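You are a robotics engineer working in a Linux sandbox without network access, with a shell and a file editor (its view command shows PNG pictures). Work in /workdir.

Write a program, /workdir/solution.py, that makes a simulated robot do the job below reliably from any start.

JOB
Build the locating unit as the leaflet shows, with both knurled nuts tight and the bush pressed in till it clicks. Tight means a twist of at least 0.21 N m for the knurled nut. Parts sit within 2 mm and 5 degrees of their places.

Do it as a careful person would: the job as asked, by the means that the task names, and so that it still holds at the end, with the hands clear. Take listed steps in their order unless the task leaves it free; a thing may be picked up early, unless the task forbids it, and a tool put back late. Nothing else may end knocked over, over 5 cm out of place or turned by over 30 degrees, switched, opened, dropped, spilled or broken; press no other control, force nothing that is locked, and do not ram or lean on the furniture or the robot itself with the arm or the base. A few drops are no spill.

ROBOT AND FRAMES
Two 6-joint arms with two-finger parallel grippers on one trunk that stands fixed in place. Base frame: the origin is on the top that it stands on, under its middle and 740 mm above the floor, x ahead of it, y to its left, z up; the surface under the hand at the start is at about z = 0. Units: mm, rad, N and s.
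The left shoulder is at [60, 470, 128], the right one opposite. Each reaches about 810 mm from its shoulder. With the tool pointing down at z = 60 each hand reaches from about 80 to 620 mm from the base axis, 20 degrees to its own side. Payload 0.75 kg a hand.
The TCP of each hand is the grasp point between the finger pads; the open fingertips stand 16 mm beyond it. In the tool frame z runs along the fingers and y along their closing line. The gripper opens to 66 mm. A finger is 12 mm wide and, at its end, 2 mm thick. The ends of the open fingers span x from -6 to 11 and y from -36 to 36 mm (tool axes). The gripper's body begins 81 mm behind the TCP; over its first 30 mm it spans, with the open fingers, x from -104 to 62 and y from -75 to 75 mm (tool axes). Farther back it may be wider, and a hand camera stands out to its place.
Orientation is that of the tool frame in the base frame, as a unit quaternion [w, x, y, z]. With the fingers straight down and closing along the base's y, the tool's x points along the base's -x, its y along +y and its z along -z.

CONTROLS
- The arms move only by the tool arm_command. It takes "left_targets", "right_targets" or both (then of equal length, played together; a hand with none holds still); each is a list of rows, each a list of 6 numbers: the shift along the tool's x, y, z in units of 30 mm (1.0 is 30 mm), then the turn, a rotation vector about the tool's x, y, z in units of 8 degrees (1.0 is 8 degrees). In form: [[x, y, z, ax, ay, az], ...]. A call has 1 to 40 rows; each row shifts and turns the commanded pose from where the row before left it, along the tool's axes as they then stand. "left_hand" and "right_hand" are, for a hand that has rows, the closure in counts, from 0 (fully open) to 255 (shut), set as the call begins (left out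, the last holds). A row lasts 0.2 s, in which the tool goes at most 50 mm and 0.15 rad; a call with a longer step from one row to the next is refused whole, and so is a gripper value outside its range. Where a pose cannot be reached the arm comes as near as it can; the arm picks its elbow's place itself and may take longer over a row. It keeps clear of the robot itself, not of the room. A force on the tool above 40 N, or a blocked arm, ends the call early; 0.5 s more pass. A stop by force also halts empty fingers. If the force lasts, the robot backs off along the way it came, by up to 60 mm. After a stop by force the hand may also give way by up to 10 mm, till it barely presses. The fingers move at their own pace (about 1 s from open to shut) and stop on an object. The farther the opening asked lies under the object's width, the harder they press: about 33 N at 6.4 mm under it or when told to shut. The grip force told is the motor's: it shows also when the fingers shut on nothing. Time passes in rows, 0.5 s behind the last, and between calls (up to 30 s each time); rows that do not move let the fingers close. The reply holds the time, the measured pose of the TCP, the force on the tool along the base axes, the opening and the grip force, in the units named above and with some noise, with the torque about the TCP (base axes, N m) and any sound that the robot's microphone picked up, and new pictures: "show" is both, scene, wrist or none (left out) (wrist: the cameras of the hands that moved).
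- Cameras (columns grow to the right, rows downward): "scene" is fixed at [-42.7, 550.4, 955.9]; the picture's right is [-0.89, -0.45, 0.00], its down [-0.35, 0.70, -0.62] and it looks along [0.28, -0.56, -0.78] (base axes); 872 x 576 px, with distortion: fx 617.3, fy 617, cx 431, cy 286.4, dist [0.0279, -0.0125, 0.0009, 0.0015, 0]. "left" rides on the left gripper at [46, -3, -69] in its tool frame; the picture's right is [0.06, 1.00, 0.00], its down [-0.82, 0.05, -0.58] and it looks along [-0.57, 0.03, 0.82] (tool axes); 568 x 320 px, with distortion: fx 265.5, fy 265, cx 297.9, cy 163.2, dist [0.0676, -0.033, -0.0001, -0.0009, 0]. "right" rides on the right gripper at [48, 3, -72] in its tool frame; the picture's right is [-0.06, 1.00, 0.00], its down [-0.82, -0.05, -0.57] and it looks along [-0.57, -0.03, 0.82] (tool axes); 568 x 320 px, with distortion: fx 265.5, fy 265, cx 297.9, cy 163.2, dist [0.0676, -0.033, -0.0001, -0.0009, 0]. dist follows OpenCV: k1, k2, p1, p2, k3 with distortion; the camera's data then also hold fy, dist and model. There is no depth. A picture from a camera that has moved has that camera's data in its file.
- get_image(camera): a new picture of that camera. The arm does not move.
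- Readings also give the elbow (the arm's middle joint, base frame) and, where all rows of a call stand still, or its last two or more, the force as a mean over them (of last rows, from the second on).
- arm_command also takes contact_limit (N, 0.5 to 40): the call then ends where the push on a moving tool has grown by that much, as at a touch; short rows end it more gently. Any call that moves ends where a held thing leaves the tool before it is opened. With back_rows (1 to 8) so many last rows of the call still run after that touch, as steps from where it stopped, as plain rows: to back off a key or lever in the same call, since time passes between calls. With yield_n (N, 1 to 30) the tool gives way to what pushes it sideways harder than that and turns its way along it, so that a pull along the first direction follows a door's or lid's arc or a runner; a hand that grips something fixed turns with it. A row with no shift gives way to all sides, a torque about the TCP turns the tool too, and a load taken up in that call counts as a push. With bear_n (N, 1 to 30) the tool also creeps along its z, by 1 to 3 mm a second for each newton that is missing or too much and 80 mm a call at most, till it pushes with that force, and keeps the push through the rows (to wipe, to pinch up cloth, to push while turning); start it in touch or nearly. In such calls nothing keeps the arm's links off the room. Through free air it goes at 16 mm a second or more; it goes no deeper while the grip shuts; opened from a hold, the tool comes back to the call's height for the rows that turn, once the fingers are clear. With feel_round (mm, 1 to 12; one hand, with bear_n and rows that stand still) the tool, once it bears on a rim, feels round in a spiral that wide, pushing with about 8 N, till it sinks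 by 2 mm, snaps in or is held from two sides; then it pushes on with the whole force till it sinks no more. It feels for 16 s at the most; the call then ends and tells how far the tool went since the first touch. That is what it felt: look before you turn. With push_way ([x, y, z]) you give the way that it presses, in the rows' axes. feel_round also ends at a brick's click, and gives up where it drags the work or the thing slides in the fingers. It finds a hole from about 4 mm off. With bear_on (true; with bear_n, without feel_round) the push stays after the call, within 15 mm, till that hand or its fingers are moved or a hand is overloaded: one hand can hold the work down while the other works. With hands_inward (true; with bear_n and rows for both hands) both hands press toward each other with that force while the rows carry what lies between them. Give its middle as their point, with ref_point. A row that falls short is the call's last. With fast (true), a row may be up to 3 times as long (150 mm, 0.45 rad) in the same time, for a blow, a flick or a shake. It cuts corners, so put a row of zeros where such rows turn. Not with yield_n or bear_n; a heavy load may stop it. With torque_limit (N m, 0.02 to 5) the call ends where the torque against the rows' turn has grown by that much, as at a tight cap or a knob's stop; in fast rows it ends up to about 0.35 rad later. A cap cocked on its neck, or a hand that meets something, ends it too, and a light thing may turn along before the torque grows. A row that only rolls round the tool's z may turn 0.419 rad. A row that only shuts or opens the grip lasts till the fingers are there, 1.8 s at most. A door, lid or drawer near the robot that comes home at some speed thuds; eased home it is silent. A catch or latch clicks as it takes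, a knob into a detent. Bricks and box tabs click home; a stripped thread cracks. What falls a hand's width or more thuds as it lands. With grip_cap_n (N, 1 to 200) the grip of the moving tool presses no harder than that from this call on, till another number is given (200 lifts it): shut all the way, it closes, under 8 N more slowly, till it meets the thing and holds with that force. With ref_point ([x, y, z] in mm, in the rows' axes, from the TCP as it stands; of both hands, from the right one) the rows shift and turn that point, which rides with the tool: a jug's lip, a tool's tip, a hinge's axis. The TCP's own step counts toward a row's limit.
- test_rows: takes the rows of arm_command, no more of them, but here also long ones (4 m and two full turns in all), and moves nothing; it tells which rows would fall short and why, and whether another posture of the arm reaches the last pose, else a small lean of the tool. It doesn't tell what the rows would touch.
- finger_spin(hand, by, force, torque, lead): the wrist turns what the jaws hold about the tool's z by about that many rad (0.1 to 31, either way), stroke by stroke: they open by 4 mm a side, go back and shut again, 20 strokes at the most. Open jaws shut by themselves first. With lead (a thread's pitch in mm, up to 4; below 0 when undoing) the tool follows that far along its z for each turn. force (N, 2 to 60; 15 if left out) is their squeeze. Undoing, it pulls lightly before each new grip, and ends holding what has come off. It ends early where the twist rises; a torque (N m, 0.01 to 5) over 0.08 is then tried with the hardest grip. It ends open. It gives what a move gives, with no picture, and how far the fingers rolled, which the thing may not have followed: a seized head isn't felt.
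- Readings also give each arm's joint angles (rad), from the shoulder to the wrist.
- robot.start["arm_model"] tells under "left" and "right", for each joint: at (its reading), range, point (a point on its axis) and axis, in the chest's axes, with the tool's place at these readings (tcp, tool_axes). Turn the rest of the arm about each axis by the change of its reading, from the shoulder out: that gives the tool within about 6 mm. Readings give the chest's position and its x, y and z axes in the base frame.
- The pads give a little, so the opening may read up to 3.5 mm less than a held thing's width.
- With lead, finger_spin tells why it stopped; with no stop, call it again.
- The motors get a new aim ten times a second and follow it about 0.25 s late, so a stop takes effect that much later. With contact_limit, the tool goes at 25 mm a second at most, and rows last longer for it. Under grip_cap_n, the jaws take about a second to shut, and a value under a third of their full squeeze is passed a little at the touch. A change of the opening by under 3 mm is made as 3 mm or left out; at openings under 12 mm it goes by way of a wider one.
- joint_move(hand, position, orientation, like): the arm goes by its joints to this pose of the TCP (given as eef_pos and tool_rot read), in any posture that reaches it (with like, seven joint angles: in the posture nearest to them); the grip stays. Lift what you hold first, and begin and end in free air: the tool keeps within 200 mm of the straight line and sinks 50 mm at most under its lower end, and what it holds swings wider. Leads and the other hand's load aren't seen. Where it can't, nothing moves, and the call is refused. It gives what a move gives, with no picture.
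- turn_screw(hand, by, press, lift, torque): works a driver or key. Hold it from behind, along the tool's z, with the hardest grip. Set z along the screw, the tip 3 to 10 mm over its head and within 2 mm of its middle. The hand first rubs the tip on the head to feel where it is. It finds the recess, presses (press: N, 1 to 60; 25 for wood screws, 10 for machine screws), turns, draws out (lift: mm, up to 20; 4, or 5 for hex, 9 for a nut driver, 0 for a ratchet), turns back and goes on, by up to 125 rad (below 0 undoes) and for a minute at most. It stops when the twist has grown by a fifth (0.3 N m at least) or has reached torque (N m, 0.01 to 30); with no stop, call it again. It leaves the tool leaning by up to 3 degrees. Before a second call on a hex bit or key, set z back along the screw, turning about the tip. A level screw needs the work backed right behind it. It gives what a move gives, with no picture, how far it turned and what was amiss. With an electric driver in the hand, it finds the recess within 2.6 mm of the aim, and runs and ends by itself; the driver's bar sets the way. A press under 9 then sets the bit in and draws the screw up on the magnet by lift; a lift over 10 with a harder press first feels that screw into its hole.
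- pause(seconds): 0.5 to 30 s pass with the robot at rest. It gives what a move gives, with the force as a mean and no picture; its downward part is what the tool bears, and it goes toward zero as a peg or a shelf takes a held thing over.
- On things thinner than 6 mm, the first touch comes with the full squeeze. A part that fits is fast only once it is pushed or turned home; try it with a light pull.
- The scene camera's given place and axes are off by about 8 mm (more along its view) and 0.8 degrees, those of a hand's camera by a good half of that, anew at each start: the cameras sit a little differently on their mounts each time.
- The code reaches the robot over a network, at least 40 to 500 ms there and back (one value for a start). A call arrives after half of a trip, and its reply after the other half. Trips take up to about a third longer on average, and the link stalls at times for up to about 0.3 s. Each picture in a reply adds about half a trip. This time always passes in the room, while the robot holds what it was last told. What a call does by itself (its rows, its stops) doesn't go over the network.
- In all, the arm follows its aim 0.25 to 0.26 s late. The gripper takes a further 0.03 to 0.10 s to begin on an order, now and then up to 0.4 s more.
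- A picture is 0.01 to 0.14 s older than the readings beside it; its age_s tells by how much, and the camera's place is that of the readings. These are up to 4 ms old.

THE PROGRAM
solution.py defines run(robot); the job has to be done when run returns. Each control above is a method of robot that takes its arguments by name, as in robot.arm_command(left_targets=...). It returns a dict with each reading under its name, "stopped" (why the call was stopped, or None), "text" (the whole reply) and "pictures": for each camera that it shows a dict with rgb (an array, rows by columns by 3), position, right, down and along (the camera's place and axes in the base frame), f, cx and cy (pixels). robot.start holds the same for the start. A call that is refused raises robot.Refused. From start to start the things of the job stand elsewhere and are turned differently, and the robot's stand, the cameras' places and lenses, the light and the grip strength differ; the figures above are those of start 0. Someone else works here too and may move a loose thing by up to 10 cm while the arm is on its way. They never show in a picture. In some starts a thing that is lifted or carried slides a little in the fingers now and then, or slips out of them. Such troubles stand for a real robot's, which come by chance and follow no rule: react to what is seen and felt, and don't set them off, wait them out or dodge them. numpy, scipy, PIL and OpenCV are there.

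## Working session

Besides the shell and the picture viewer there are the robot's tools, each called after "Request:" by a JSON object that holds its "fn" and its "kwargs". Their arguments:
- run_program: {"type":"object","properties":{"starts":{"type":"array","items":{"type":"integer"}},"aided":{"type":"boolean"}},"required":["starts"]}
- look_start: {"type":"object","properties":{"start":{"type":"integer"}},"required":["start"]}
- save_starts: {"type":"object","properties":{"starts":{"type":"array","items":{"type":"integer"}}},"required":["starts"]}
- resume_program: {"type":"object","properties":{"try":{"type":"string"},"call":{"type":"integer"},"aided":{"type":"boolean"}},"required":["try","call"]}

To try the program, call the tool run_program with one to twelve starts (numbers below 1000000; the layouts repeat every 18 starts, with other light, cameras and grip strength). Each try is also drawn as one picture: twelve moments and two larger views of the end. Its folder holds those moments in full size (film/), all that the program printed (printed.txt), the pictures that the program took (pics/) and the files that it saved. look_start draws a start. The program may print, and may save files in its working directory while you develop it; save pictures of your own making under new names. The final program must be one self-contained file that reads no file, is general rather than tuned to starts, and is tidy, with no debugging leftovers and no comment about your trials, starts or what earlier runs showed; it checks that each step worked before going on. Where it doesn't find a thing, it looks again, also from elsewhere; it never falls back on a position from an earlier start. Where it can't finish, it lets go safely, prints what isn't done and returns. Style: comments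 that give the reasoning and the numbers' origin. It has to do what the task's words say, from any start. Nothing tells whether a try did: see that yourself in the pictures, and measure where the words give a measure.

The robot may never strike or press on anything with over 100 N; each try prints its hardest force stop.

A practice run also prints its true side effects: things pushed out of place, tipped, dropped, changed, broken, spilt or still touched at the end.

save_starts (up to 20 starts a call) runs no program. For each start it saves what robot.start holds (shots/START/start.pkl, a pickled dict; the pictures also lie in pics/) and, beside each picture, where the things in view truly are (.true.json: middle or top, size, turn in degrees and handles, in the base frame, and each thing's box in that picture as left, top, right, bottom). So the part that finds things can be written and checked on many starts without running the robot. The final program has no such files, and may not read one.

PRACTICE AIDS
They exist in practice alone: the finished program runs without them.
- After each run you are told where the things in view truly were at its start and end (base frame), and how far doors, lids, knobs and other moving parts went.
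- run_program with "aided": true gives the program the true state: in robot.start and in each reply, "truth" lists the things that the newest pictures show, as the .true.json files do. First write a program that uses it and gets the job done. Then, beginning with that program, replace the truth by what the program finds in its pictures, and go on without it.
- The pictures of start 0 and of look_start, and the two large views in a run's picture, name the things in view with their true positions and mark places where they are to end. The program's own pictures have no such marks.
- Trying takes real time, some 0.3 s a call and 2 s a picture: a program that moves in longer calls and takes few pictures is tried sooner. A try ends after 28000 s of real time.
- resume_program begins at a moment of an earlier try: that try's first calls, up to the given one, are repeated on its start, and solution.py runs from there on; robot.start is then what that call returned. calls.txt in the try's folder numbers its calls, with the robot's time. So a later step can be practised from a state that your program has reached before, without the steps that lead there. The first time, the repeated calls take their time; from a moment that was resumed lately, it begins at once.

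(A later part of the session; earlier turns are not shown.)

```bash
cd /workdir; cat tmp/mk1.txt; wc -l src/*.py; ls data | tail -5
```

```text
   113 src/a_geometry.py
   219 src/b_shapes.py
   223 src/c_vision.py
   356 src/d_world.py
   304 src/e_arm.py
   170 src/f_plan.py
   680 src/g_job.py
  2065 total
021_54.pkl
021_55.pkl
021_56.pkl
021_57.pkl
022_68.pkl
```

```bash
cd /workdir; cat src/f_plan.py
```

```text
# ---------------------------------------------------------------------------------------------- choosing a grasp

# For each part: the width that the fingers close on, the height on the part where they touch, and how far
# their tips reach past that point.
GRIPS = {
    'dowel': (12, 55, 8), 'riser': (40, 23, 8), 'blue shim': (40, 2.5, 4), 'red shim': (40, 1.5, 4),
    'retainer': (40, 8, 5), 'washer': (26, 2, 4), 'nut': (30, 13, 9.5), 'bush': (28, 15.5, 3.5),
    'ring': (34, 7, 4.5), 'pin': (22.6, 46, 8),
}
# The same for a part that lies on its side, where the top would stop the fingertips, and for one upside down.
SIDE_GRIPS = {**GRIPS, 'dowel': (12, 53, 3), 'pin': (22.6, 46, 7), 'nut': (30, 13.5, 6)}
FLIPPED_GRIPS = {'nut': (30, 12, 6), 'bush': (22.6, 6, 4)}
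STROKE = 2.8    # a nut is spun by rolling the wrist from minus this to plus this
LEANS = np.arange(-90, 91, 5) * DEG
RELAY = 4.5    # setting a part down on the way costs as much as leaning by 35 degrees at both ends
# The camera looks along a slender part that is held at this lean, and then sees least of where its foot is.
SLENDER, END_ON = ('dowel', 'pin'), -30 * DEG
PLAY = 16    # the fingers open this much wider than a part, where there is room


class Grip:
    """How a part is pinched: with so much play for the open fingers, and a plate so far off its middle."""

    def __init__(self, kind, upness=1.0, play=PLAY, shift=0):
        flipped = upness < -0.5
        self.kind, (self.width, height, past) = kind, (GRIPS if upness > 0.5 else FLIPPED_GRIPS if flipped else SIDE_GRIPS)[kind]
        self.opening, self.pinch = self.width + play, pose((shift, 0, height), DOWN if flipped else np.eye(3))
        self.cost = (PLAY - play) / 5 + abs(shift) / (20 if 'shim' in kind else 6)
        # The pads' middle is 2 mm off the tool's axis, but a nut has to lie on that axis to be spun.
        self.reach = pose((0 if kind == 'nut' else -2, 0, past - 16))

    def tool(self, lean):
        """The tool's pose in the part's frame. It leans about the closing line; below 0 its camera is on top."""
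        return self.pinch @ pose(rotation=rot_y(-lean) @ DOWN) @ self.reach


def grips_for(part):
    """Shims are light enough to be taken by an end; their shifts keep the fingers off the rails."""
    shifts = (0, 15, -15, 49, -49) if 'shim' in part.kind else (0, 20, -20) if part.shape.deck else (0,)
    grips = [Grip(part.kind, part.shape.own[2, 2], play, shift) for shift in shifts for play in (PLAY, 9)]
    return sorted(grips, key=lambda grip: grip.cost)


class Holds:
    """The ways in which an arm can hold a part at a pose and lift it by rise: a table of costs by lean and turn.

    The fingers need so much room when the part is raised by clear. With a roll, the wrist should be near it.
    """

    def __init__(self, arm, grip, where, solids, rise=45, clear=5, least_room=3, roll=None):
        self.arm, self.grip, self.where, self.solids = arm, grip, where, solids
        self.rise, self.clear, self.least_room, self.roll = rise, clear, least_room, roll
        self.turns, self.known = np.arange(0, 2 * np.pi, SHAPES[grip.kind].period or 10 * DEG), {}

    @cached_property
    def tools(self):
        return self.where @ pose(rotation=rot_z(self.turns)) @ self.grip.tool(LEANS)[:, None]

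    @cached_property
    def costs(self):
        low, high = (self.arm.reading_for(raised(self.tools, up)) for up in (0, self.rise))
        margin = np.minimum(ease(self.arm.hand, low), ease(self.arm.hand, high))
        tilt = np.arccos(np.clip(-self.tools[..., 2, 2], -1, 1)) / DEG
        # Leaning with the camera low gives a flat view, which tells least about where things are.
        costs = tilt / np.where(self.tools[..., 2, 0] < 0, 15, 30) + 0.5 * abs(low[..., 3])
        costs += 4 * np.maximum(0, 0.25 - margin) + 5 * np.maximum(0, BENT + 0.1 - high[..., 2])
        costs += 0.1 * abs(low[..., 5]) if self.roll is None else abs(low[..., 5] - self.roll) + np.where(LEANS, np.inf, 0)[:, None]
        if self.grip.kind in SLENDER:
            costs += 1.3 * np.maximum(0, 1 - ((LEANS[:, None] - END_ON) / (22 * DEG)) ** 2)
        for tool in self.arm.tried:
            # The trace is over 2.75 for orientations within 29 degrees of each other.
            alike = (self.tools[..., :3, :3] * tool[:3, :3]).sum((-1, -2)) > 2.75
            costs += 1.5 * alike * (np.linalg.norm(self.tools[..., :3, 3] - tool[:3, 3], axis=-1) < 12)
        # The fingers close level, unless a plate lies aslant and leaves no choice.
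        level = abs(self.tools[..., 2, 1]) < (0.6 if SHAPES[self.grip.kind].period else 0.15)
        return np.where((margin > 0) & level & (tilt < 66), costs, np.inf)

    @cached_property
    def bounds(self):
        return self.costs.min(1)

    def best(self, index):
        """(cost, turn) of the best hold at one lean, now with the room around the hand and the camera's view."""
        if index not in self.known:
            rims = SHAPES[self.grip.kind].fixed_edges[:, :3]
            foot, best = apply(raised(self.where, self.rise - 15), rims[rims[:, 2] < rims[:, 2].min() + 1]), (np.inf, None)
            for k in np.argsort(self.costs[index]):
                cost, tool = self.costs[index, k], self.tools[index, k]
                if cost >= best[0]:
                    break
                room = self.arm.room(raised(tool, self.clear), self.grip.opening, self.solids)
                if room > self.least_room and self.arm.admits(tool):
                    # The part's foot should be in sight as it enters or leaves its seat.
                    hidden = self.solids.hide(foot, apply(raised(tool, self.rise - 15), self.arm.camera.local[:3, 3]))
                    best = min(best, (cost + max(0, 10 - room) / 4 + 2 * hidden.mean(), self.turns[k]))
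            self.known[index] = best
        return self.known[index]


class Plan:
    """Carries a part to a place in one grasp: the lean, and the turn about the part's axis at both ends."""

    def __init__(self, cost=np.inf, arm=None, grip=None, place=None, lean=0.0, take_turn=0.0, put_turn=0.0):
        self.cost, self.arm, self.grip, self.place = cost, arm, grip, place
        self.lean, self.take_turn, self.put_turn = lean, take_turn, put_turn


def carry(takes, puts, extra, best):
    """The cheapest plan, given each arm's holds at the start and at the place, an extra cost and a plan to beat."""
    for take, put in zip(takes, puts):
        if extra >= best.cost or extra + take.bounds.min() >= best.cost:
            continue
        for index in np.argsort(take.bounds + put.bounds):
            if extra + take.bounds[index] + put.bounds[index] >= best.cost:
                break
            cost = extra + put.best(index)[0]
            if cost + take.bounds[index] < best.cost and cost + take.best(index)[0] < best.cost:
                take_cost, take_turn = take.best(index)
                best = Plan(cost + take_cost, take.arm, take.grip, put.where, LEANS[index], take_turn, put.best(index)[1])
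    return best


def free_spots(world, part, near, room=28):
    """Places on the bare top with room for a part and the fingers around it, the nearest and roomiest first."""
    spots = GRID[::5, ::5].reshape(-1, 3)
    bare = 5 * cv2.distanceTransform(cv2.medianBlur(world.bare.astype(np.uint8), 3), cv2.DIST_L2, 3)[::5, ::5].ravel().clip(0, 99)
    free = np.minimum(world.solids(without=[part]).distance(spots + (0, 0, 5)), bare + 8) - part.shape.radius
    off_turrets = np.min([np.linalg.norm((spots - SHOULDER[hand])[:, :2], axis=1) for hand in HANDS], axis=0) > 250
    order = np.argsort(np.linalg.norm(spots - near, axis=1) - 2 * np.minimum(free, 60))
    return spots[order][(off_turrets & (free > room))[order]]


def plan_for(world, arms, part, place, depth, least_room):
    """The best way to a seat that lies so deep under its entry. It may lead to a spot where a hand takes it on."""
    solids, roll, best = world.solids(without=[part]), -STROKE if part.kind == 'nut' else None, Plan()

    def holds(grip, where, **options):
        return [Holds(arm, grip, where, solids, **options) for arm in arms]

    def seats(grip):
        return holds(grip, place, rise=depth + 19, clear=np.clip(depth - 5, 5, 9), least_room=2, roll=roll)

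    takes = {grip: holds(grip, part.pose @ part.shape.own, least_room=least_room) for grip in grips_for(part)}
    if not any(take.best(index)[0] < np.inf for each in takes.values() for take in each for index in np.argsort(take.bounds)):
        return best
    for grip, take in takes.items():
        best = carry(take, seats(grip), grip.cost, best)
    spots, again = free_spots(world, part, place[:3, 3])[:80], [Grip(part.kind, play=play) for play in (PLAY, 9)]
    ends = {grip: seats(grip) for grip in again}
    for spot in spots:
        halt, onward = pose(spot, place[:3, :3]), Plan(best.cost - RELAY - 0.7)
        for grip, end in ends.items():
            onward = carry(holds(grip, halt), end, grip.cost, onward)
        for grip, take in takes.items() if onward.arm else ():
            best = carry(take, holds(grip, halt), grip.cost + RELAY + onward.cost, best)
    # What can't be set upright in one grasp is first laid on its side, somewhere and somehow that it can, with room to roll.
    if not best.arm and isinstance(part.shape, Toppled):
        side = Grip(part.kind, 0)
        for spot in [*free_spots(world, part, place[:3, 3], 60)[:30], *spots[:20]]:
            if best.arm and np.linalg.norm(spot - best.place[:3, 3]) > 80:
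                break
            upright = holds(side, pose(spot))
            for turn in np.arange(8) * np.pi / 4:
                halt = pose(spot, rot_z(turn)) @ TOPPLED[part.kind][0].own
                onward = carry(holds(side, halt), upright, 0, Plan(best.cost - 0.7))
                for grip, take in takes.items() if onward.arm else ():
                    best = carry(take, holds(grip, halt), grip.cost + onward.cost, best)
    return best
```

```bash
cd /workdir; sed -n 1,420p src/g_job.py
```

```text
# ---------------------------------------------------------------------------------------------- finding things

WANTED = {kind: 2 if kind in ('nut', 'washer', 'dowel') else 1 for kind in LANDMARKS + PARTS}
# The cells that a hand can reach, leaning by up to 65 degrees; behind the arms' feet the top ends.
REACH = np.min([np.linalg.norm((CELLS - SHOULDER[hand])[..., :2], axis=2) for hand in HANDS], axis=0)
WORK_AREA = (REACH > 120) & (REACH < 700) & (CELLS[..., 0] > np.where(abs(CELLS[..., 1]) < 400, -60, 100))
# The job takes some 400 moves. After this many, trying on is unlikely to help.
MOST_MOVES = 1000


class Bench:
    """Both arms and what is known of the top in front of them."""

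    def __init__(self, robot):
        self.world = World()
        self.arms = [Arm(robot, self.world, hand) for hand in HANDS]
        self.last_seen = {}

    @property
    def base(self):
        return self.world.all('base')[0]

    def use(self, arm):
        """One arm works at a time, with the other out of its way."""
        if sum(each.moves for each in self.arms) > MOST_MOVES:
            raise Stuck('it has taken too long')
        for other in self.arms:
            if other is not arm:
                other.park()
        return arm

    def missing(self, kinds):
        return [kind for kind in kinds if len(self.world.all(kind)) < WANTED[kind]]

    def lose(self, part):
        self.last_seen[part.kind] = part.pose[:3, 3]
        self.world.drop(part)

    def view_from(self, arm, tools):
        """A view from the first of these poses that the arm can get to; or None."""
        for tool in itertools.islice(tools, 3):
            try:
                return self.use(arm).travel(tool, opening=66, look=True)
            except Trouble:
                for each in self.arms:
                    each.regain_track()
        return None

    def views_of(self, place, distance, tilt, turns, leeway=40):
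        """Views of a place, taken as they are asked for: one for each turn of the nearer hand, then of the other."""
        ways = {arm: np.linalg.norm(SHOULDER[arm.hand] - place) + 0.2 * np.linalg.norm(arm.aim[:3, 3] - place) for arm in self.arms}
        for arm in sorted(ways, key=ways.get):
            for turn in turns:
                view = self.view_from(arm, arm.viewpoints(place, distance, tilt, turn, leeway))
                if view:
                    self.orient(view)
                    yield view

    def orient(self, view):
        """Corrects the arm's errors on the things that stand fast, and gives those that it saw."""
        found = []
        for landmark in self.world.all('base') + self.world.all('board'):
            if match := self.world.track(view, landmark):
                landmark.credit += match.sure and np.linalg.norm(match.pose[:3, 3]) < 420
                found.append(landmark)
        self.world.note_bare_top(view)
        return found

    def discover(self, view, kinds, astray=False):
        for kind in kinds:
            while self.missing([kind]) and (find := self.world.search(view, kind, astray)):
                self.world.enter(kind, *find)
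                t, m = self.world.all(kind)[-1], find[0]  # dbg
                print(f'    found {kind} {t.pose[:3, 3].round()} up {t.shape.own[2, 2]:.1f} aslant {find[2] is ASLANT} q {m.quality:.2f} r {m.rims:.2f} c {m.colour:.2f} seen {m.seen:.2f} d {m.pose[2, 3]:.0f}')  # dbg

    def overlook(self):
        """Finds the big things from a height that clears the leaflet, wherever it stands."""
        for (swing, radius), arm in itertools.product(((50, 380), (30, 380), (65, 340), (45, 460), (10, 320), (40, 240)), self.arms[::-1]):
            if not self.missing(LANDMARKS):
                break
            turn = rot_z(swing * DEG * (1 if arm.hand == 'right' else -1))
            tool = pose(SHOULDER[arm.hand] + turn @ (radius, 0, 210), turn @ rot_y(-12 * DEG) @ DOWN)
            view = self.view_from(arm, [tool])
            if view:
                view = arm.find_fingers(view)
                self.orient(view)
                self.discover(view, LANDMARKS)

    def doubt(self, arm):
        """Makes the filter less sure of itself, as a false fit may have misled it."""
        self.world.fade(arm.joints, 1, np.full(6, 1.2 * DEG))
        for thing in self.world.loose(LANDMARKS):
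            self.world.fade(thing, 1, spread(8, 0, 0, 1.5))

    def calibrate(self, arm):
        """Finds the arm's errors from views of the base, or else of the board, and its camera's mount from its fingers."""
        seen = 0
        for landmark in self.world.all('base') + self.world.all('board'):
            for distance, tilt, turn in ((300, 15, 0), (250, 30, -65), (230, 5, -130), (230, 20, 0), (250, 30, 65),
                                         (230, 5, 130), (260, 15, -20)):
                view = self.view_from(arm, arm.viewpoints(landmark.pose[:3, 3] + (0, 0, BASE_TOP), distance, tilt, turn, 20))
                if view and landmark in self.orient(arm.find_fingers(view)):
                    seen += 1
                elif view:
                    self.doubt(arm)
            if seen >= 4:
                return

    def survey(self, kinds, near, turn, astray):
        """Looks where these kinds can be, first near a place, until none is missing or all has been seen."""
        cells = CELLS.reshape(-1, 3)
        fitting = np.any([list(map(bool, self.world.postures(kind, cells[:, :2], astray))) for kind in kinds], axis=0)
        fitting &= self.world.solids().distance(cells + (0, 0, 150)) > 0
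        unseen, weight = WORK_AREA & fitting.reshape(WORK_AREA.shape), np.exp(-np.linalg.norm(CELLS - near, axis=2) / 250)
        views = 0
        while self.missing(kinds) and unseen.any() and views < 25:
            farthest = min(450, *map(sight, self.missing(kinds)))
            place = cells[(cv2.GaussianBlur(unseen * weight, (0, 0), 3) * unseen).argmax()]
            unseen &= np.linalg.norm(CELLS - place, axis=2) > 65
            for view in itertools.islice(self.views_of(place + (0, 0, 20), 0.68 * farthest, 20, [turn], 160), 1):
                self.world.review(view)
                self.discover(view, kinds, astray)
                unseen &= ~self.world.shown(view, farthest)
                views += 1

    def confirm(self, kinds):
        """Looks from other sides at what was seen only once. From afar, a piece of the leaflet can pass for the board."""
        for thing in self.world.loose(kinds):
            distance, tilt, turns = (330, 15, (0, -65)) if thing.kind in LANDMARKS else (210, 30, (70, -70))
            views = self.views_of(apply(thing.pose, thing.shape.skin.mean(0)), distance, tilt, turns)
            while thing.credit == 1 and (view := next(views, None)):
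                self.world.review(view)
            if thing.credit == 1 and thing.kind in LANDMARKS:
                self.world.drop(thing)
                for arm in self.arms:
                    self.doubt(arm)

    def find(self, kinds, near, astray=False):
        """Searches in rounds, each from another side; the later ones also take parts that aren't where they are kept."""
        for turn, anywhere in ((0, astray), (80, astray), (-80, True), (140, True)):
            self.survey(kinds, near, turn, anywhere)
            self.confirm(kinds)
            if not self.missing(kinds):
                return

    def prepare(self):
        """Calibrates both arms and finds everything, so that no hand comes low near something unknown."""
        for arm in self.arms:
            arm.regain_track()
            arm.follow(arm.upright_path(arm.aim, 330))
        self.overlook()
        self.find(['base', 'board'], np.array([300, 0, 0]))
        if self.missing(['base', 'board']):
            raise Stuck('the base plate and the parts board were not both found')
        for arm in self.arms:
            self.calibrate(arm)
        self.find(ON_BOARD, self.world.all('board')[0].pose[:3, 3])
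        self.find([kind for kind in PARTS if kind not in ON_BOARD], self.base.pose[:3, 3])


# ---------------------------------------------------------------------------------------------- the job

# How well a part's pose in the hand is known before a picture of it.
IN_HAND = np.array([0.8, 0.4, 0.8, 0.6 * DEG, 0.8 * DEG, 0.6 * DEG])
# A nut starts on the thread 9 mm over its seat and goes down by 1.5 mm a turn. By the count of its turns it meets the
# washer with 0.2 to 0.4 mm to go; LAST_TURN leaves a margin on that.
THREAD, PITCH, LAST_TURN = 9.0, 1.5, 1.1
# Twists as read, which is with some 0.06 N m of friction. Over SEATED the nut bears on its washer. It is turned to the
# higher of TIGHT; the lower, still well over the 0.21 N m asked, will do where the fingers slip first.
SEATED, TIGHT = 0.16, (0.33, 0.38)
# The fingers open this wide round a nut, so as not to turn it back, though the hand wanders by some mm as it rolls.
ROUND_NUT = 50


class Step:
    """A part's seat in the base's frame, and the heights of its underside where it first and last can catch."""

    def __init__(self, kind, y, seat, entry, snag=None):
        self.kind, self.entry, self.part, self.done = kind, entry, None, False
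        self.seat = pose((0, y, seat), rot_z(np.pi / 2))
        # A held part's height is known to some 3 mm; halfway down from its last snag it is surely past it.
        self.inside = seat + np.clip(((snag or entry) - seat) / 2, 3.5, 8)
        # How low it is carried. A nut stops on its thread; the bush would roll out of the grip under a long push.
        self.last = {'nut': entry - 3.5, 'bush': entry - 8}.get(kind, seat - 1.5)
        # How far a part that is down may be off its seat: the ring lies loose, the bush unpressed, a dowel may lean.
        self.play = spread(1 if kind == 'ring' else 0.4, 1.5 if kind == 'bush' else 0.2, 1 if kind == 'dowel' else 0.3, 0.5)
        self.rise = 0.0    # of a nut: how far it has yet to go


def leaflet_steps(side):
    """The leaflet's order; the green shim is spare. Of each pair, the one on the given side comes first."""
    plates = (('riser', 24), ('blue shim', 54), ('red shim', 59), ('retainer', 62))
    return ([Step('dowel', y * DOWEL_Y, 4, BASE_TOP) for y in (side, -side)]
            + [Step(kind, 0, seat, STUD_TOP, 69) for kind, seat in plates]
            + [Step('washer', y * STUD_Y, 76, STUD_TOP) for y in (side, -side)]
            + [Step('nut', y * STUD_Y, 80, STUD_TOP) for y in (side, -side)]
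            + [Step('bush', 0, 63, 76), Step('ring', 0, 80, 80), Step('pin', 0, 65, 92, 80)])


class Job(Bench):
    def __init__(self, robot):
        super().__init__(robot)
        self.steps = leaflet_steps(1)

    def prepare(self):
        """Pairs are begun on the side away from the parts board, so that no part is carried over its twin."""
        super().prepare()
        self.steps = leaflet_steps(1 if apply(inverse(self.base.pose), self.world.all('board')[0].pose[:3, 3])[1] < 0 else -1)

    def fitted(self, kind):
        return next(step.part for step in self.steps if step.kind == kind)

    def seat(self, step):
        """Where a part belongs. The last three line up with the retainer, which has some play on the dowels."""
        shift = self.fitted('retainer').local[:2, 3] if step.kind in ('bush', 'ring', 'pin') else (0, 0)
        return self.base.pose @ pose((*shift, 0)) @ step.seat

    def orient_on_unit(self, view):
        for thing in [self.base] + [step.part for step in self.steps if step.done][-4:]:
            self.world.track(view, thing)

    # ---- taking and setting down

    def close_look(self, arm, part, hold, distance, opening):
        """A pose over a hold. A camera that leans low would look past the part from there, so it backs off instead."""
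        tool = part.pose @ hold
        up = min(distance, 15 / max(-tool[2, 0], 0.01))
        behind = raised(tool, up) @ pose((0, 0, up - distance))
        fits = ease(arm.hand, arm.reading_for(behind)) > 0 and arm.room(behind, opening, self.world.solids(without=[part])) > 5
        return arm.within_reach(behind if fits else raised(tool, distance))

    def take(self, part, plan):
        """Picks a part up, with two close looks at it on the way, as someone may have moved it."""
        arm, grip = self.use(plan.arm), plan.grip
        frame = part.shape.own @ pose(rotation=rot_z(plan.take_turn))
        hold = frame @ grip.tool(plan.lean)
        arm.tried.append(part.pose @ hold)
        for distance in (90, 40):
            target = self.close_look(arm, part, hold, distance, grip.opening)
            view = arm.travel(target, opening=grip.opening, look=True) if distance == 90 else arm.approach(target, look=True)
            self.world.fade(part, 1, spread(1, 0, 0, 1))
            if self.world.turned_over(view, part):
                raise Trouble('it is upside down')
            if not self.world.track(view, part) and self.world.in_sight(view, part):
                self.lose(part)
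                raise Trouble('it is not where it was')
        arm.learn()
        arm.approach(raised(part.pose @ hold, 25), beyond=17)
        arm.learn()
        arm.glide(part.pose @ hold)
        arm.follow([], opening=0)
        arm.follow([])
        arm.grip = grip
        if not arm.holding:
            self.lose(part)
            arm.follow([], opening=min(max(arm.width + 8, grip.opening), 66))
            raise Trouble('the fingers have not closed on it')
        # The fingers have centred the part and squared it to themselves; along them it is where it was.
        meant = inverse(grip.tool(plan.lean))
        slip = between(meant, inverse(arm.tool.pose) @ part.pose @ frame) * (1, 0, 1, 0, 1, 0)
        self.world.put(part, moved(meant, slip), np.zeros(6), arm.tool)
        self.world.fade(part, 1, IN_HAND, grip.pinch)
        arm.held, arm.bias, part.shape = part, np.zeros(6), SHAPES[part.kind]
        arm.glide(raised(arm.aim, 25))
        self.check_hold(arm, arm.glide(arm.within_reach(raised(arm.aim, 20)), 8, look=True))

    def check_hold(self, arm, view):
        if not arm.holding:
            raise Trouble('it has slipped out')
        self.world.track_held(arm.mask(view, outline_only=True), arm.held, arm.grip.pinch)

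    @staticmethod
    def tool_for(arm, place):
        """The tool's pose that brings the held part to a place."""
        return place @ inverse(arm.held.local)

    def set_down(self, arm, place):
        """Puts the held part on the top. One that is laid on its side may roll, so it has to be found again."""
        part = arm.held
        self.check_hold(arm, arm.travel(arm.within_reach(raised(self.tool_for(arm, place), 30)), look=True))
        arm.approach(raised(self.tool_for(arm, place), 8))
        arm.learn()
        arm.glide(raised(self.tool_for(arm, place), -1.5), 2)
        arm.follow([], opening=arm.grip.width + 12)
        arm.held = None
        self.world.put(part, pose((*part.pose[:2, 3], 0), rot_z(heading(part.pose[:3, 0]))), spread(2, 0.3, 0.2, 3))
        if place[2, 2] < 0.9:
            self.lose(part)
        arm.glide(arm.within_reach(raised(arm.aim, 40)), 6)

    def put_aside(self, arm):
        """Sets the held part down on a free spot, upright if the hand can do that."""
        part, solids = arm.held, self.world.solids(without=[arm.held])
        ways = [shape.own @ pose(rotation=rot_z(turn)) for shape in [part.shape] + TOPPLED.get(part.kind, []) for turn in (0, np.pi)]
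        turns = heading(part.pose[:3, 0]) + np.array([0, 30, -30, 60, -60, 90]) * DEG
        for way, spot, turn in itertools.product(ways, free_spots(self.world, part, arm.aim[:3, 3])[:150], turns):
            place = pose(spot, rot_z(turn)) @ way
            tool = self.tool_for(arm, place)
            if (min(ease(arm.hand, arm.reading_for(raised(tool, up))) for up in (0, 45)) > 0.1
                    and arm.room(raised(tool, 5), arm.width + PLAY, solids) > 1):
                return self.set_down(arm, place)
        raise Trouble(f'there is no room to set the {part.kind} down')

    @staticmethod
    def withdraw(arm, opening, **options):
        """Opens the hand and lifts it into free air."""
        if opening:
            arm.follow([], opening=opening)
        view = arm.glide(arm.within_reach(raised(arm.aim, 35)), 5, **options)
        arm.regain_track()
        return view

    # ---- putting a part in

    def watch(self, arm, view):
        """Measures the held part and the unit in one view."""
        self.check_hold(arm, view)
        self.orient_on_unit(view)

    def mouth(self, step):
        """How far beside its seat a part has to enter. The pin first passes the ring, which lies loose on the bush."""
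        return (self.fitted('ring').pose - self.seat(step))[:2, 3] if step.kind == 'pin' else np.zeros(2)

    def doubt_ring(self, step):
        """A pin that has been tried, or has fallen, may have pushed the ring."""
        if step.kind == 'pin':
            self.world.fade(self.fitted('ring'), 1, spread(2, 0, 0, 0))

    def insert(self, arm, step, turn):
        """Lines the held part up over its seat and lowers it in; each new try feels farther around."""
        part, planned, level = arm.held, arm.held.local, step.seat[2, 3]

        def seat(height, aside=(0, 0)):
            return self.tool_for(arm, pose((*aside, height - level)) @ self.seat(step) @ pose(rotation=rot_z(turn)))

        self.watch(arm, arm.travel(arm.within_reach(seat(step.entry + 35)), look=True))
        arm.learn()
        # The first stroke down may end up to 11 mm low, so it is made with room to spare.
        self.watch(arm, arm.approach(seat(step.entry + 12), look=True))
        arm.learn()
        arm.tried.append(seat(level))
        for radius in (1.5, 2.5, 2.5, 4):
            # Each move ends about a millimetre off by chance; the chamfers take up to 1.5 mm.
            for allowed in (0.7, 0.9, 1.1, 1.3, 1.5):
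                if abs(between(planned, part.local)[4]) > 25 * DEG:
                    raise Trouble('it has swung round in the fingers')
                self.watch(arm, arm.approach(seat(step.entry + 5, self.mouth(step)), look=True))
                arm.learn()
                miss = between(seat(step.entry + 5, self.mouth(step)) @ part.local, part.pose)
                print(f'    over the seat, off by {miss[:3].round(2)} mm {(miss[3:] / DEG).round(2)} deg', self.mouth(step).round(1))  # dbg
                if np.linalg.norm(miss[:2]) < allowed and np.linalg.norm(miss[3:]) < 1.5 * DEG:
                    break
            # The part is let go a little early where the fingers would meet the unit.
            solids, last = self.world.solids(without=[part]), step.last
            while arm.room(seat(last), arm.width + 1, solids) < 0.8 and last < step.entry:
                last += 0.5
            self.lower(arm, step, seat, last, radius)
            self.doubt_ring(step)
            self.watch(arm, arm.look())
            miss = between(self.seat(step) @ pose(rotation=rot_z(turn)), part.pose)
            print(f'    end: part at {miss.round(3)}')  # dbg
            # Nothing guides the ring; any other part that is this low is on its stud or in its hole.
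            low = miss[2] + level < (step.entry - 3.5 if step.kind == 'bush' else max(last + 5, step.inside))
            if low and np.linalg.norm(miss[:2]) < (1.5 if step.kind == 'ring' else radius + 2):
                return
            arm.glide(raised(arm.aim, max(step.entry + 12 - (arm.aim @ part.local)[2, 3], 8)))
        raise Trouble('it does not go in')

    def lower(self, arm, step, seat, last, radius):
        """Lowers the held part in stages to a last height, or as far as it will go."""
        part, mouth = arm.held, self.mouth(step)
        aside = mouth

        def caught(lag=3.5):
            """The arm is soft, so a part that catches shows as the hand staying behind."""
            return part.pose[2, 3] > max(height + lag, step.inside)

        # A slender part swings in the fingers under a push on its foot, so its stages are short.
        for height in [*np.arange(step.entry - 5, last + 2, -5 if step.kind in SLENDER else -10), last]:
            arm.glide(seat(height, aside))
            print(f'    lowered to {height:.1f}, lag {part.pose[2, 3] - height:.2f}, off {between(seat(height, aside) @ part.local, part.pose)[:2].round(2)}', arm.reply[arm.hand + '_contact_force'])  # dbg
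            # The bush has so little play that it catches every other time, and too near this height to tell.
            if step.kind == 'bush' and height > step.last:
                self.wiggle(arm, 1.3)
                print(f'    wiggled anyway, lag {part.pose[2, 3] - height:.2f}')  # dbg
            # Nor may a slender part be dragged about.
            for size in () if step.kind in SLENDER else (1.5, 2.5):
                if caught():
                    self.wiggle(arm, size)
                    print(f'    wiggled, lag {part.pose[2, 3] - height:.2f}')  # dbg
            # Failing that, it is lifted and tried at places around.
            for place in [aside + radius * np.array([np.cos(a), np.sin(a)]) for a in np.array([0, 3, 1, 4, 2, 5]) * np.pi / 3]:
                if caught() and step.kind in SLENDER:
                    # Once it is aslant, each further push would swing it more.
                    self.check_hold(arm, arm.look())
                    if part.pose[2, 2] < np.cos(4 * DEG):
                        return
                if caught():
                    aside, clear = place, part.pose[2, 3] + 4
                    up = arm.line(arm.aim, raised(arm.aim, clear - height), 4)
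                    arm.follow(up + arm.line(seat(clear + 1, aside), seat(height, aside), 3))
                    print(f'    pecked at {aside.round(1)}, lag {part.pose[2, 3] - height:.2f}')  # dbg
            if caught(5):
                return
            if mouth.any():
                aside, mouth = aside - mouth, np.zeros(2)
                arm.glide(seat(height - 2, aside))

    @staticmethod
    def wiggle(arm, radius):
        """Circles the tool while it bears lightly, so that the part's chamfer finds the hole."""
        centre = arm.aim
        poses = [pose(radius * np.array([np.cos(a), np.sin(a), 0])) @ centre for a in np.arange(9) * np.pi / 4]
        arm.follow([arm.reading_for(each) for each in poses + [centre]])

    def leave_on_unit(self, arm, step):
        step.part, arm.held = arm.held, None
        step.rise = THREAD if step.kind == 'nut' else 0.0
        self.world.put(step.part, raised(step.seat, step.rise), spread(0.5, 1, 1, 0.5), self.base)
```

```bash
cd /workdir; sed -n 420,680p src/g_job.py
```

```text
    def rise_of(self, step, view):
        """How high a part sits over its seat: 0 once a view shows it down, and None if it isn't there at all."""
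        part, depth, hanging = step.part, step.entry - step.seat[2, 3], []
        ways = [(raised(step.seat, rise), spread(0.6, 3, 2, 0.7), 0.1 * (rise == 0)) for rise in np.arange(0, depth + 6, 6)]
        if step.kind == 'bush':
            # It may also lie cocked in the mouth of its hole, with its middle 4 mm over that.
            tilts = [rot_z(way) @ rot_y(tilt * DEG) @ rot_z(np.pi / 2 - way) for tilt in (18, 36) for way in np.arange(8) * np.pi / 4]
            ways += [(pose((0, 0, step.entry + 4), tilt) @ pose((0, 0, -8.5)), spread(2, 2, 8, 1), -0.05) for tilt in tilts]
        for view in itertools.chain([view] if view else [], self.views_of(self.seat(step)[:3, 3] + (0, 0, depth / 2), 175, 35, (60, -60))):
            self.orient_on_unit(view)
            found = []
            for local, deviations, favour in ways:
                self.world.put(part, local, deviations, self.base)
                match = self.world.match(view, part)
                if match.convincing:
                    found.append((match.merit + favour, view.camera.pose @ match.pose))
            if found:
                where = max(found, key=lambda entry: entry[0])[1]
                miss = between(self.seat(step), where)
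                print('    seated at', miss[:3].round(2), (miss[3:] / DEG).round(1))  # dbg
                # One view tells the height to some 2 mm, while a part that has caught hangs 6 mm high or more.
                # The bush only has to stand straight in its hole, as it is yet to be pressed.
                if miss[2] < (7.5 if step.kind == 'bush' else 4) and np.linalg.norm(miss[3:5]) < 4 * DEG:
                    self.world.put(part, step.seat, step.play, self.base)
                    self.world.track(view, part)
                    return 0.0
                hanging.append(inverse(self.base.pose) @ where)
            else:  # dbg
                print('    not seen on its seat')  # dbg
            if len(hanging) == 2:
                self.world.put(part, hanging[1], spread(1, 2, 2, 1), self.base)
                return max(hanging[1][2, 3] - step.seat[2, 3], 4)
        self.world.put(part, step.seat, spread(0.5, 1, 1, 0.5), self.base)
        return None

    def check_seat(self, step, view=None, allowed=0.0):
        """Makes sure that a part has gone down. One that hangs too high counts as loose again."""
        part, rise = step.part, self.rise_of(step, view)
        if rise is not None and rise <= allowed:
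            return rise
        step.part = None
        if rise is None:
            self.lose(part)
            raise Trouble('it is not on its seat')
        self.world.put(part, part.pose, spread(1, 2, 2, 1))
        raise Trouble('it has not gone down')

    # ---- work on a part that is in

    def best_tool(self, step, hold, roll):
        """An arm and its pose for work on a seated part, given the tool's pose on it."""
        solids, options = self.world.solids(without=[step.part]), []
        leans = [0] if step.kind == 'nut' else np.arange(0, 31, 3) * DEG
        for arm, lean, turn in itertools.product(self.arms, leans, np.arange(0, 360, 10) * DEG):
            out = heading(self.seat(step)[:2, 3] - SHOULDER[arm.hand][:2])
            tool = pose(self.seat(step)[:3, 3], rot_z(out) @ rot_y(-lean) @ rot_z(turn)) @ hold
            readings = np.array([arm.reading_for(raised(tool, up)) for up in (0, 26)])
            margin = ease(arm.hand, readings).min()
            if margin > 0:
                away = np.linalg.norm(arm.aim[:3, 3] - tool[:3, 3]) > 150
                cost = lean / (3 * DEG) + abs(readings[0, 5] - roll) + 2 * away + 4 * max(0, 0.25 - margin)
                options.append((cost + 15 * max(0, BENT + 0.1 - readings[0, 2]), arm, tool))
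        for _, arm, tool in sorted(options, key=lambda option: option[0]):
            if arm.room(raised(tool, 3), ROUND_NUT if step.kind == 'nut' else 19, solids) > 2:
                return self.use(arm), tool
        raise Trouble('no hand reaches it on the unit')

    @staticmethod
    def come_over(arm, tool, opening):
        """Brings the open hand down on a pose, from wherever it is."""
        if np.linalg.norm(arm.aim[:2, 3] - tool[:2, 3]) > 6 or abs(arm.reading_for(tool) - arm.goal).max() > 0.4:
            arm.travel(arm.within_reach(raised(tool, 35)), opening=opening)
        arm.approach(raised(tool, 5), opening=opening)
        arm.learn()

    @staticmethod
    def spin(arm, step):
        """One stroke on a nut, with the full grip, as it works its way out of a light one. Tells whether it is tight."""
        start, free = arm.joints.reading[5], (step.rise - LAST_TURN) * 2 * np.pi / PITCH
        if free > 0.3:
            with suppress(Trouble):
                arm.roll(min(start + free, STROKE), wait=2, opening=0, torque_limit=0.15)
        else:
            arm.follow([], opening=0)
        # On the washer the twist grows by 1 N m a radian, and from about 0.4 N m on the fingers roll off the nut.
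        # A stop on torque comes too late for that, so the twist is read after each small turn.
        twists, bearing = [0, arm.twist], 0
        while arm.goal[5] < STROKE + (0.1 if bearing else -0.01) and bearing < 7 and np.mean(twists[-2:]) < TIGHT[1]:
            if arm.width < GRIPS['nut'][0] - 3.5:
                break
            arm.roll(arm.goal[5] + (0.05 if bearing or twists[-1] > SEATED else 0.14), wait=0)
            twists.append(arm.twist)
            bearing += bearing > 0 or np.mean(twists[-2:]) > SEATED + 0.06
            print(f'    twist {arm.twist:.2f} q6 {arm.joints.reading[5]:.3f} w {arm.width}')  # dbg
        turned = (arm.joints.reading[5] - start) / (2 * np.pi)
        step.rise = 0 if max(twists) > SEATED + 0.06 else max(step.rise - turned * PITCH, 0)
        print(f'    spun: twist {arm.twist:.2f} q6 {arm.joints.reading[5]:.2f} w {arm.width} rise {step.rise:.2f}')  # dbg
        if arm.width < GRIPS['nut'][0] - 6:
            raise Trouble('the fingers have lost it')
        return np.convolve(twists, (0.5, 0.5)).max() > TIGHT[0]

    def regrip(self, arm, step):
        """Opens on a nut, rolls back and looks at it. Tells whether the hand is still well placed for a stroke."""
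        arm.relax(self.seat(step) @ self.nut_hold(step))
        view = arm.roll(-STROKE, wait=3, opening=ROUND_NUT, look=True)
        arm.learn()
        self.orient_on_unit(view)
        self.world.put(step.part, raised(step.seat, step.rise), spread(0.4, 2.5, 0.7, 0.5), self.base)
        # A nut that is plainly higher than its turns suggest has been late to take on the thread.
        found = self.world.match(view, step.part).convincing  # dbg
        if self.world.track(view, step.part) and between(step.seat, step.part.local)[2] > step.rise + 3:
            step.rise = between(step.seat, step.part.local)[2] - 2
        miss = between(arm.tool.pose, self.seat(step) @ self.nut_hold(step))
        print(f'    stroke: found {found} nut at {between(step.seat, step.part.local).round(2)} tool miss {miss[:3].round(1)}')  # dbg
        return np.linalg.norm(miss[:2]) < 5 and abs(miss[2]) < 4.5

    @staticmethod
    def nut_hold(step):
        """The fingertips end 4 mm over the nut's foot, so that the pads cover its knurl."""
        return pose((0, 0, step.rise + 20), DOWN)

    def tighten(self, step, arm):
        """Screws a nut down, stroke by stroke; an arm that has just put it on makes the first."""
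        for _ in range(14):
            if not arm:
                arm, tool = self.best_tool(step, self.nut_hold(step), -STROKE)
                self.come_over(arm, tool, ROUND_NUT)
                arm.glide(tool)
                arm.relax(tool)
            if self.spin(arm, step):
                # The twist has shown that it is there, whether or not a view does.
                if self.rise_of(step, self.withdraw(arm, ROUND_NUT, look=True)):
                    raise Trouble('it has got tight over its seat')
                return
            if not arm.on_track:
                self.withdraw(arm, ROUND_NUT)
                arm = None
            elif not self.regrip(arm, step):
                arm = None
        raise Trouble('it does not get tight')

    @property
    def clicked(self):
        return any(sound in arm.heard for arm in self.arms for sound in ('snap', 'click'))

    def press(self, step):
        """Presses on the bush's flange with the tips of the fingers until it snaps in, which takes some 26 N."""
        # Each 3 mm past the touch add some 4 N. Should friction in the reading bring the robot's force stop too
        # early, longer strides carry a little past it.
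        for stride in (3, 9, 18):
            if self.clicked:
                return
            arm, tool = self.best_tool(step, pose((0, 0, 17), DOWN) @ pose((-3, 0, -15.5)), 0)
            self.come_over(arm, raised(tool, 6), 19.5)
            with suppress(Trouble):
                for depth in range(0, 40, stride):
                    arm.glide(raised(tool, -depth), stride / 2 if depth else 2)
                    print('    press', depth, (arm.tool.pose[:3, 3] - tool[:3, 3]).round(2), arm.reply[arm.hand + '_contact_force'], arm.heard)  # dbg
                    if self.clicked:
                        break
                arm.glide(raised(tool, 10), 5)
            self.withdraw(arm, None)
        if not self.clicked:
            raise Trouble('it has not clicked')

    # ---- the steps

    def fetch(self, step):
        """Brings a part to its seat and gives the arm that holds it there; or None if it was set down on the way."""
        if self.missing([step.kind]):
            self.find([step.kind], self.last_seen.get(step.kind, self.base.pose[:3, 3]), astray=True)
        if not self.world.loose([step.kind]):
            raise Stuck(f'a {step.kind} was not found')
        place, depth = self.seat(step), step.entry - step.seat[2, 3]
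        # Where a dropped part leaves the fingers no room, they may graze what is beside it; the arm is soft.
        for least_room in (3, 0, -3):
            plans = {part: plan_for(self.world, self.arms, part, place, depth, least_room) for part in self.world.loose([step.kind])}
            # One that has fallen on the base comes first, as it would be in its twin's way.
            part = min(plans, key=lambda part: plans[part].cost + 50 * (np.linalg.norm((part.pose - self.base.pose)[:2, 3]) > 90))
            if (plan := plans[part]).arm:
                break
        else:
            self.lose(part)
            raise Trouble('no hand can take it as it seems to lie')
        print(f'  {step.kind}: {plan.arm.hand} arm, lean {plan.lean / DEG:.0f}, cost {plan.cost:.1f}, shift {plan.grip.pinch[0, 3]}', '' if plan.place is place else 'by way of the top')  # dbg
        self.take(part, plan)
        if plan.place is not place:
            return self.set_down(plan.arm, plan.place @ pose(rotation=rot_z(plan.put_turn)))
        self.insert(plan.arm, step, plan.put_turn)
        self.leave_on_unit(plan.arm, step)
        return plan.arm

    def finish(self, step, arm):
        """Checks a part that has been put in, and tightens or presses it. The arm, if any, still holds it."""
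        if step.kind == 'nut':
            if not arm:
                step.rise = max(self.check_seat(step, allowed=THREAD + 3) - 2, 0)
            self.tighten(step, arm)
        else:
            self.check_seat(step, arm and self.withdraw(arm, arm.grip.width + 12, look=True))
        if step.kind == 'bush':
            self.press(step)
        step.done = True

    def recover(self, step=None):
        """After trouble, brings each hand into free air with nothing in it."""
        for arm in self.arms:
            if arm.held and not arm.holding:
                # What slips out over its seat may well have dropped into it.
                if step and np.linalg.norm((arm.held.pose - self.seat(step))[:2, 3]) < 8:
                    self.leave_on_unit(arm, step)
                else:
                    self.lose(arm.held)
                    arm.held = None
            if arm.aim[2, 3] < 160 or not arm.on_track:
                self.withdraw(arm, None if arm.held else min(arm.width + 10, 66))
            if arm.held:
                self.put_aside(arm)

    def do(self, step):
        troubled = False
        for arm in self.arms:
            arm.tried = []
        for _ in range(16):
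            try:
                if troubled:
                    self.recover(step)
                troubled = False
                arm = None if step.part else self.fetch(step)
                if step.part:
                    return self.finish(step, arm)
            except Trouble as trouble:
                print(f'{step.kind}: {trouble}')
                self.doubt_ring(step)
                troubled = True
        raise Stuck(f'the {step.kind} could not be fitted')

    def leave(self):
        """Sets down what is held and takes both hands out of the way."""
        for _ in range(3):
            try:
                self.recover()
                for arm in self.arms:
                    arm.park()
                return
            except Trouble as trouble:
                print(f'Clearing the hands: {trouble}')


def run(robot):
    cv2.setNumThreads(1)    # the pictures are small, and the world goes on for as long as any thread computes
    job = Job(robot)
    try:
        job.prepare()
        for step in job.steps:
            job.do(step)
        print('The locating unit is built.')
    except (Trouble, Stuck) as reason:
        print(f'Stopped, as {reason}. Not done:', ', '.join(step.kind for step in job.steps if not step.done))
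    job.leave()
```

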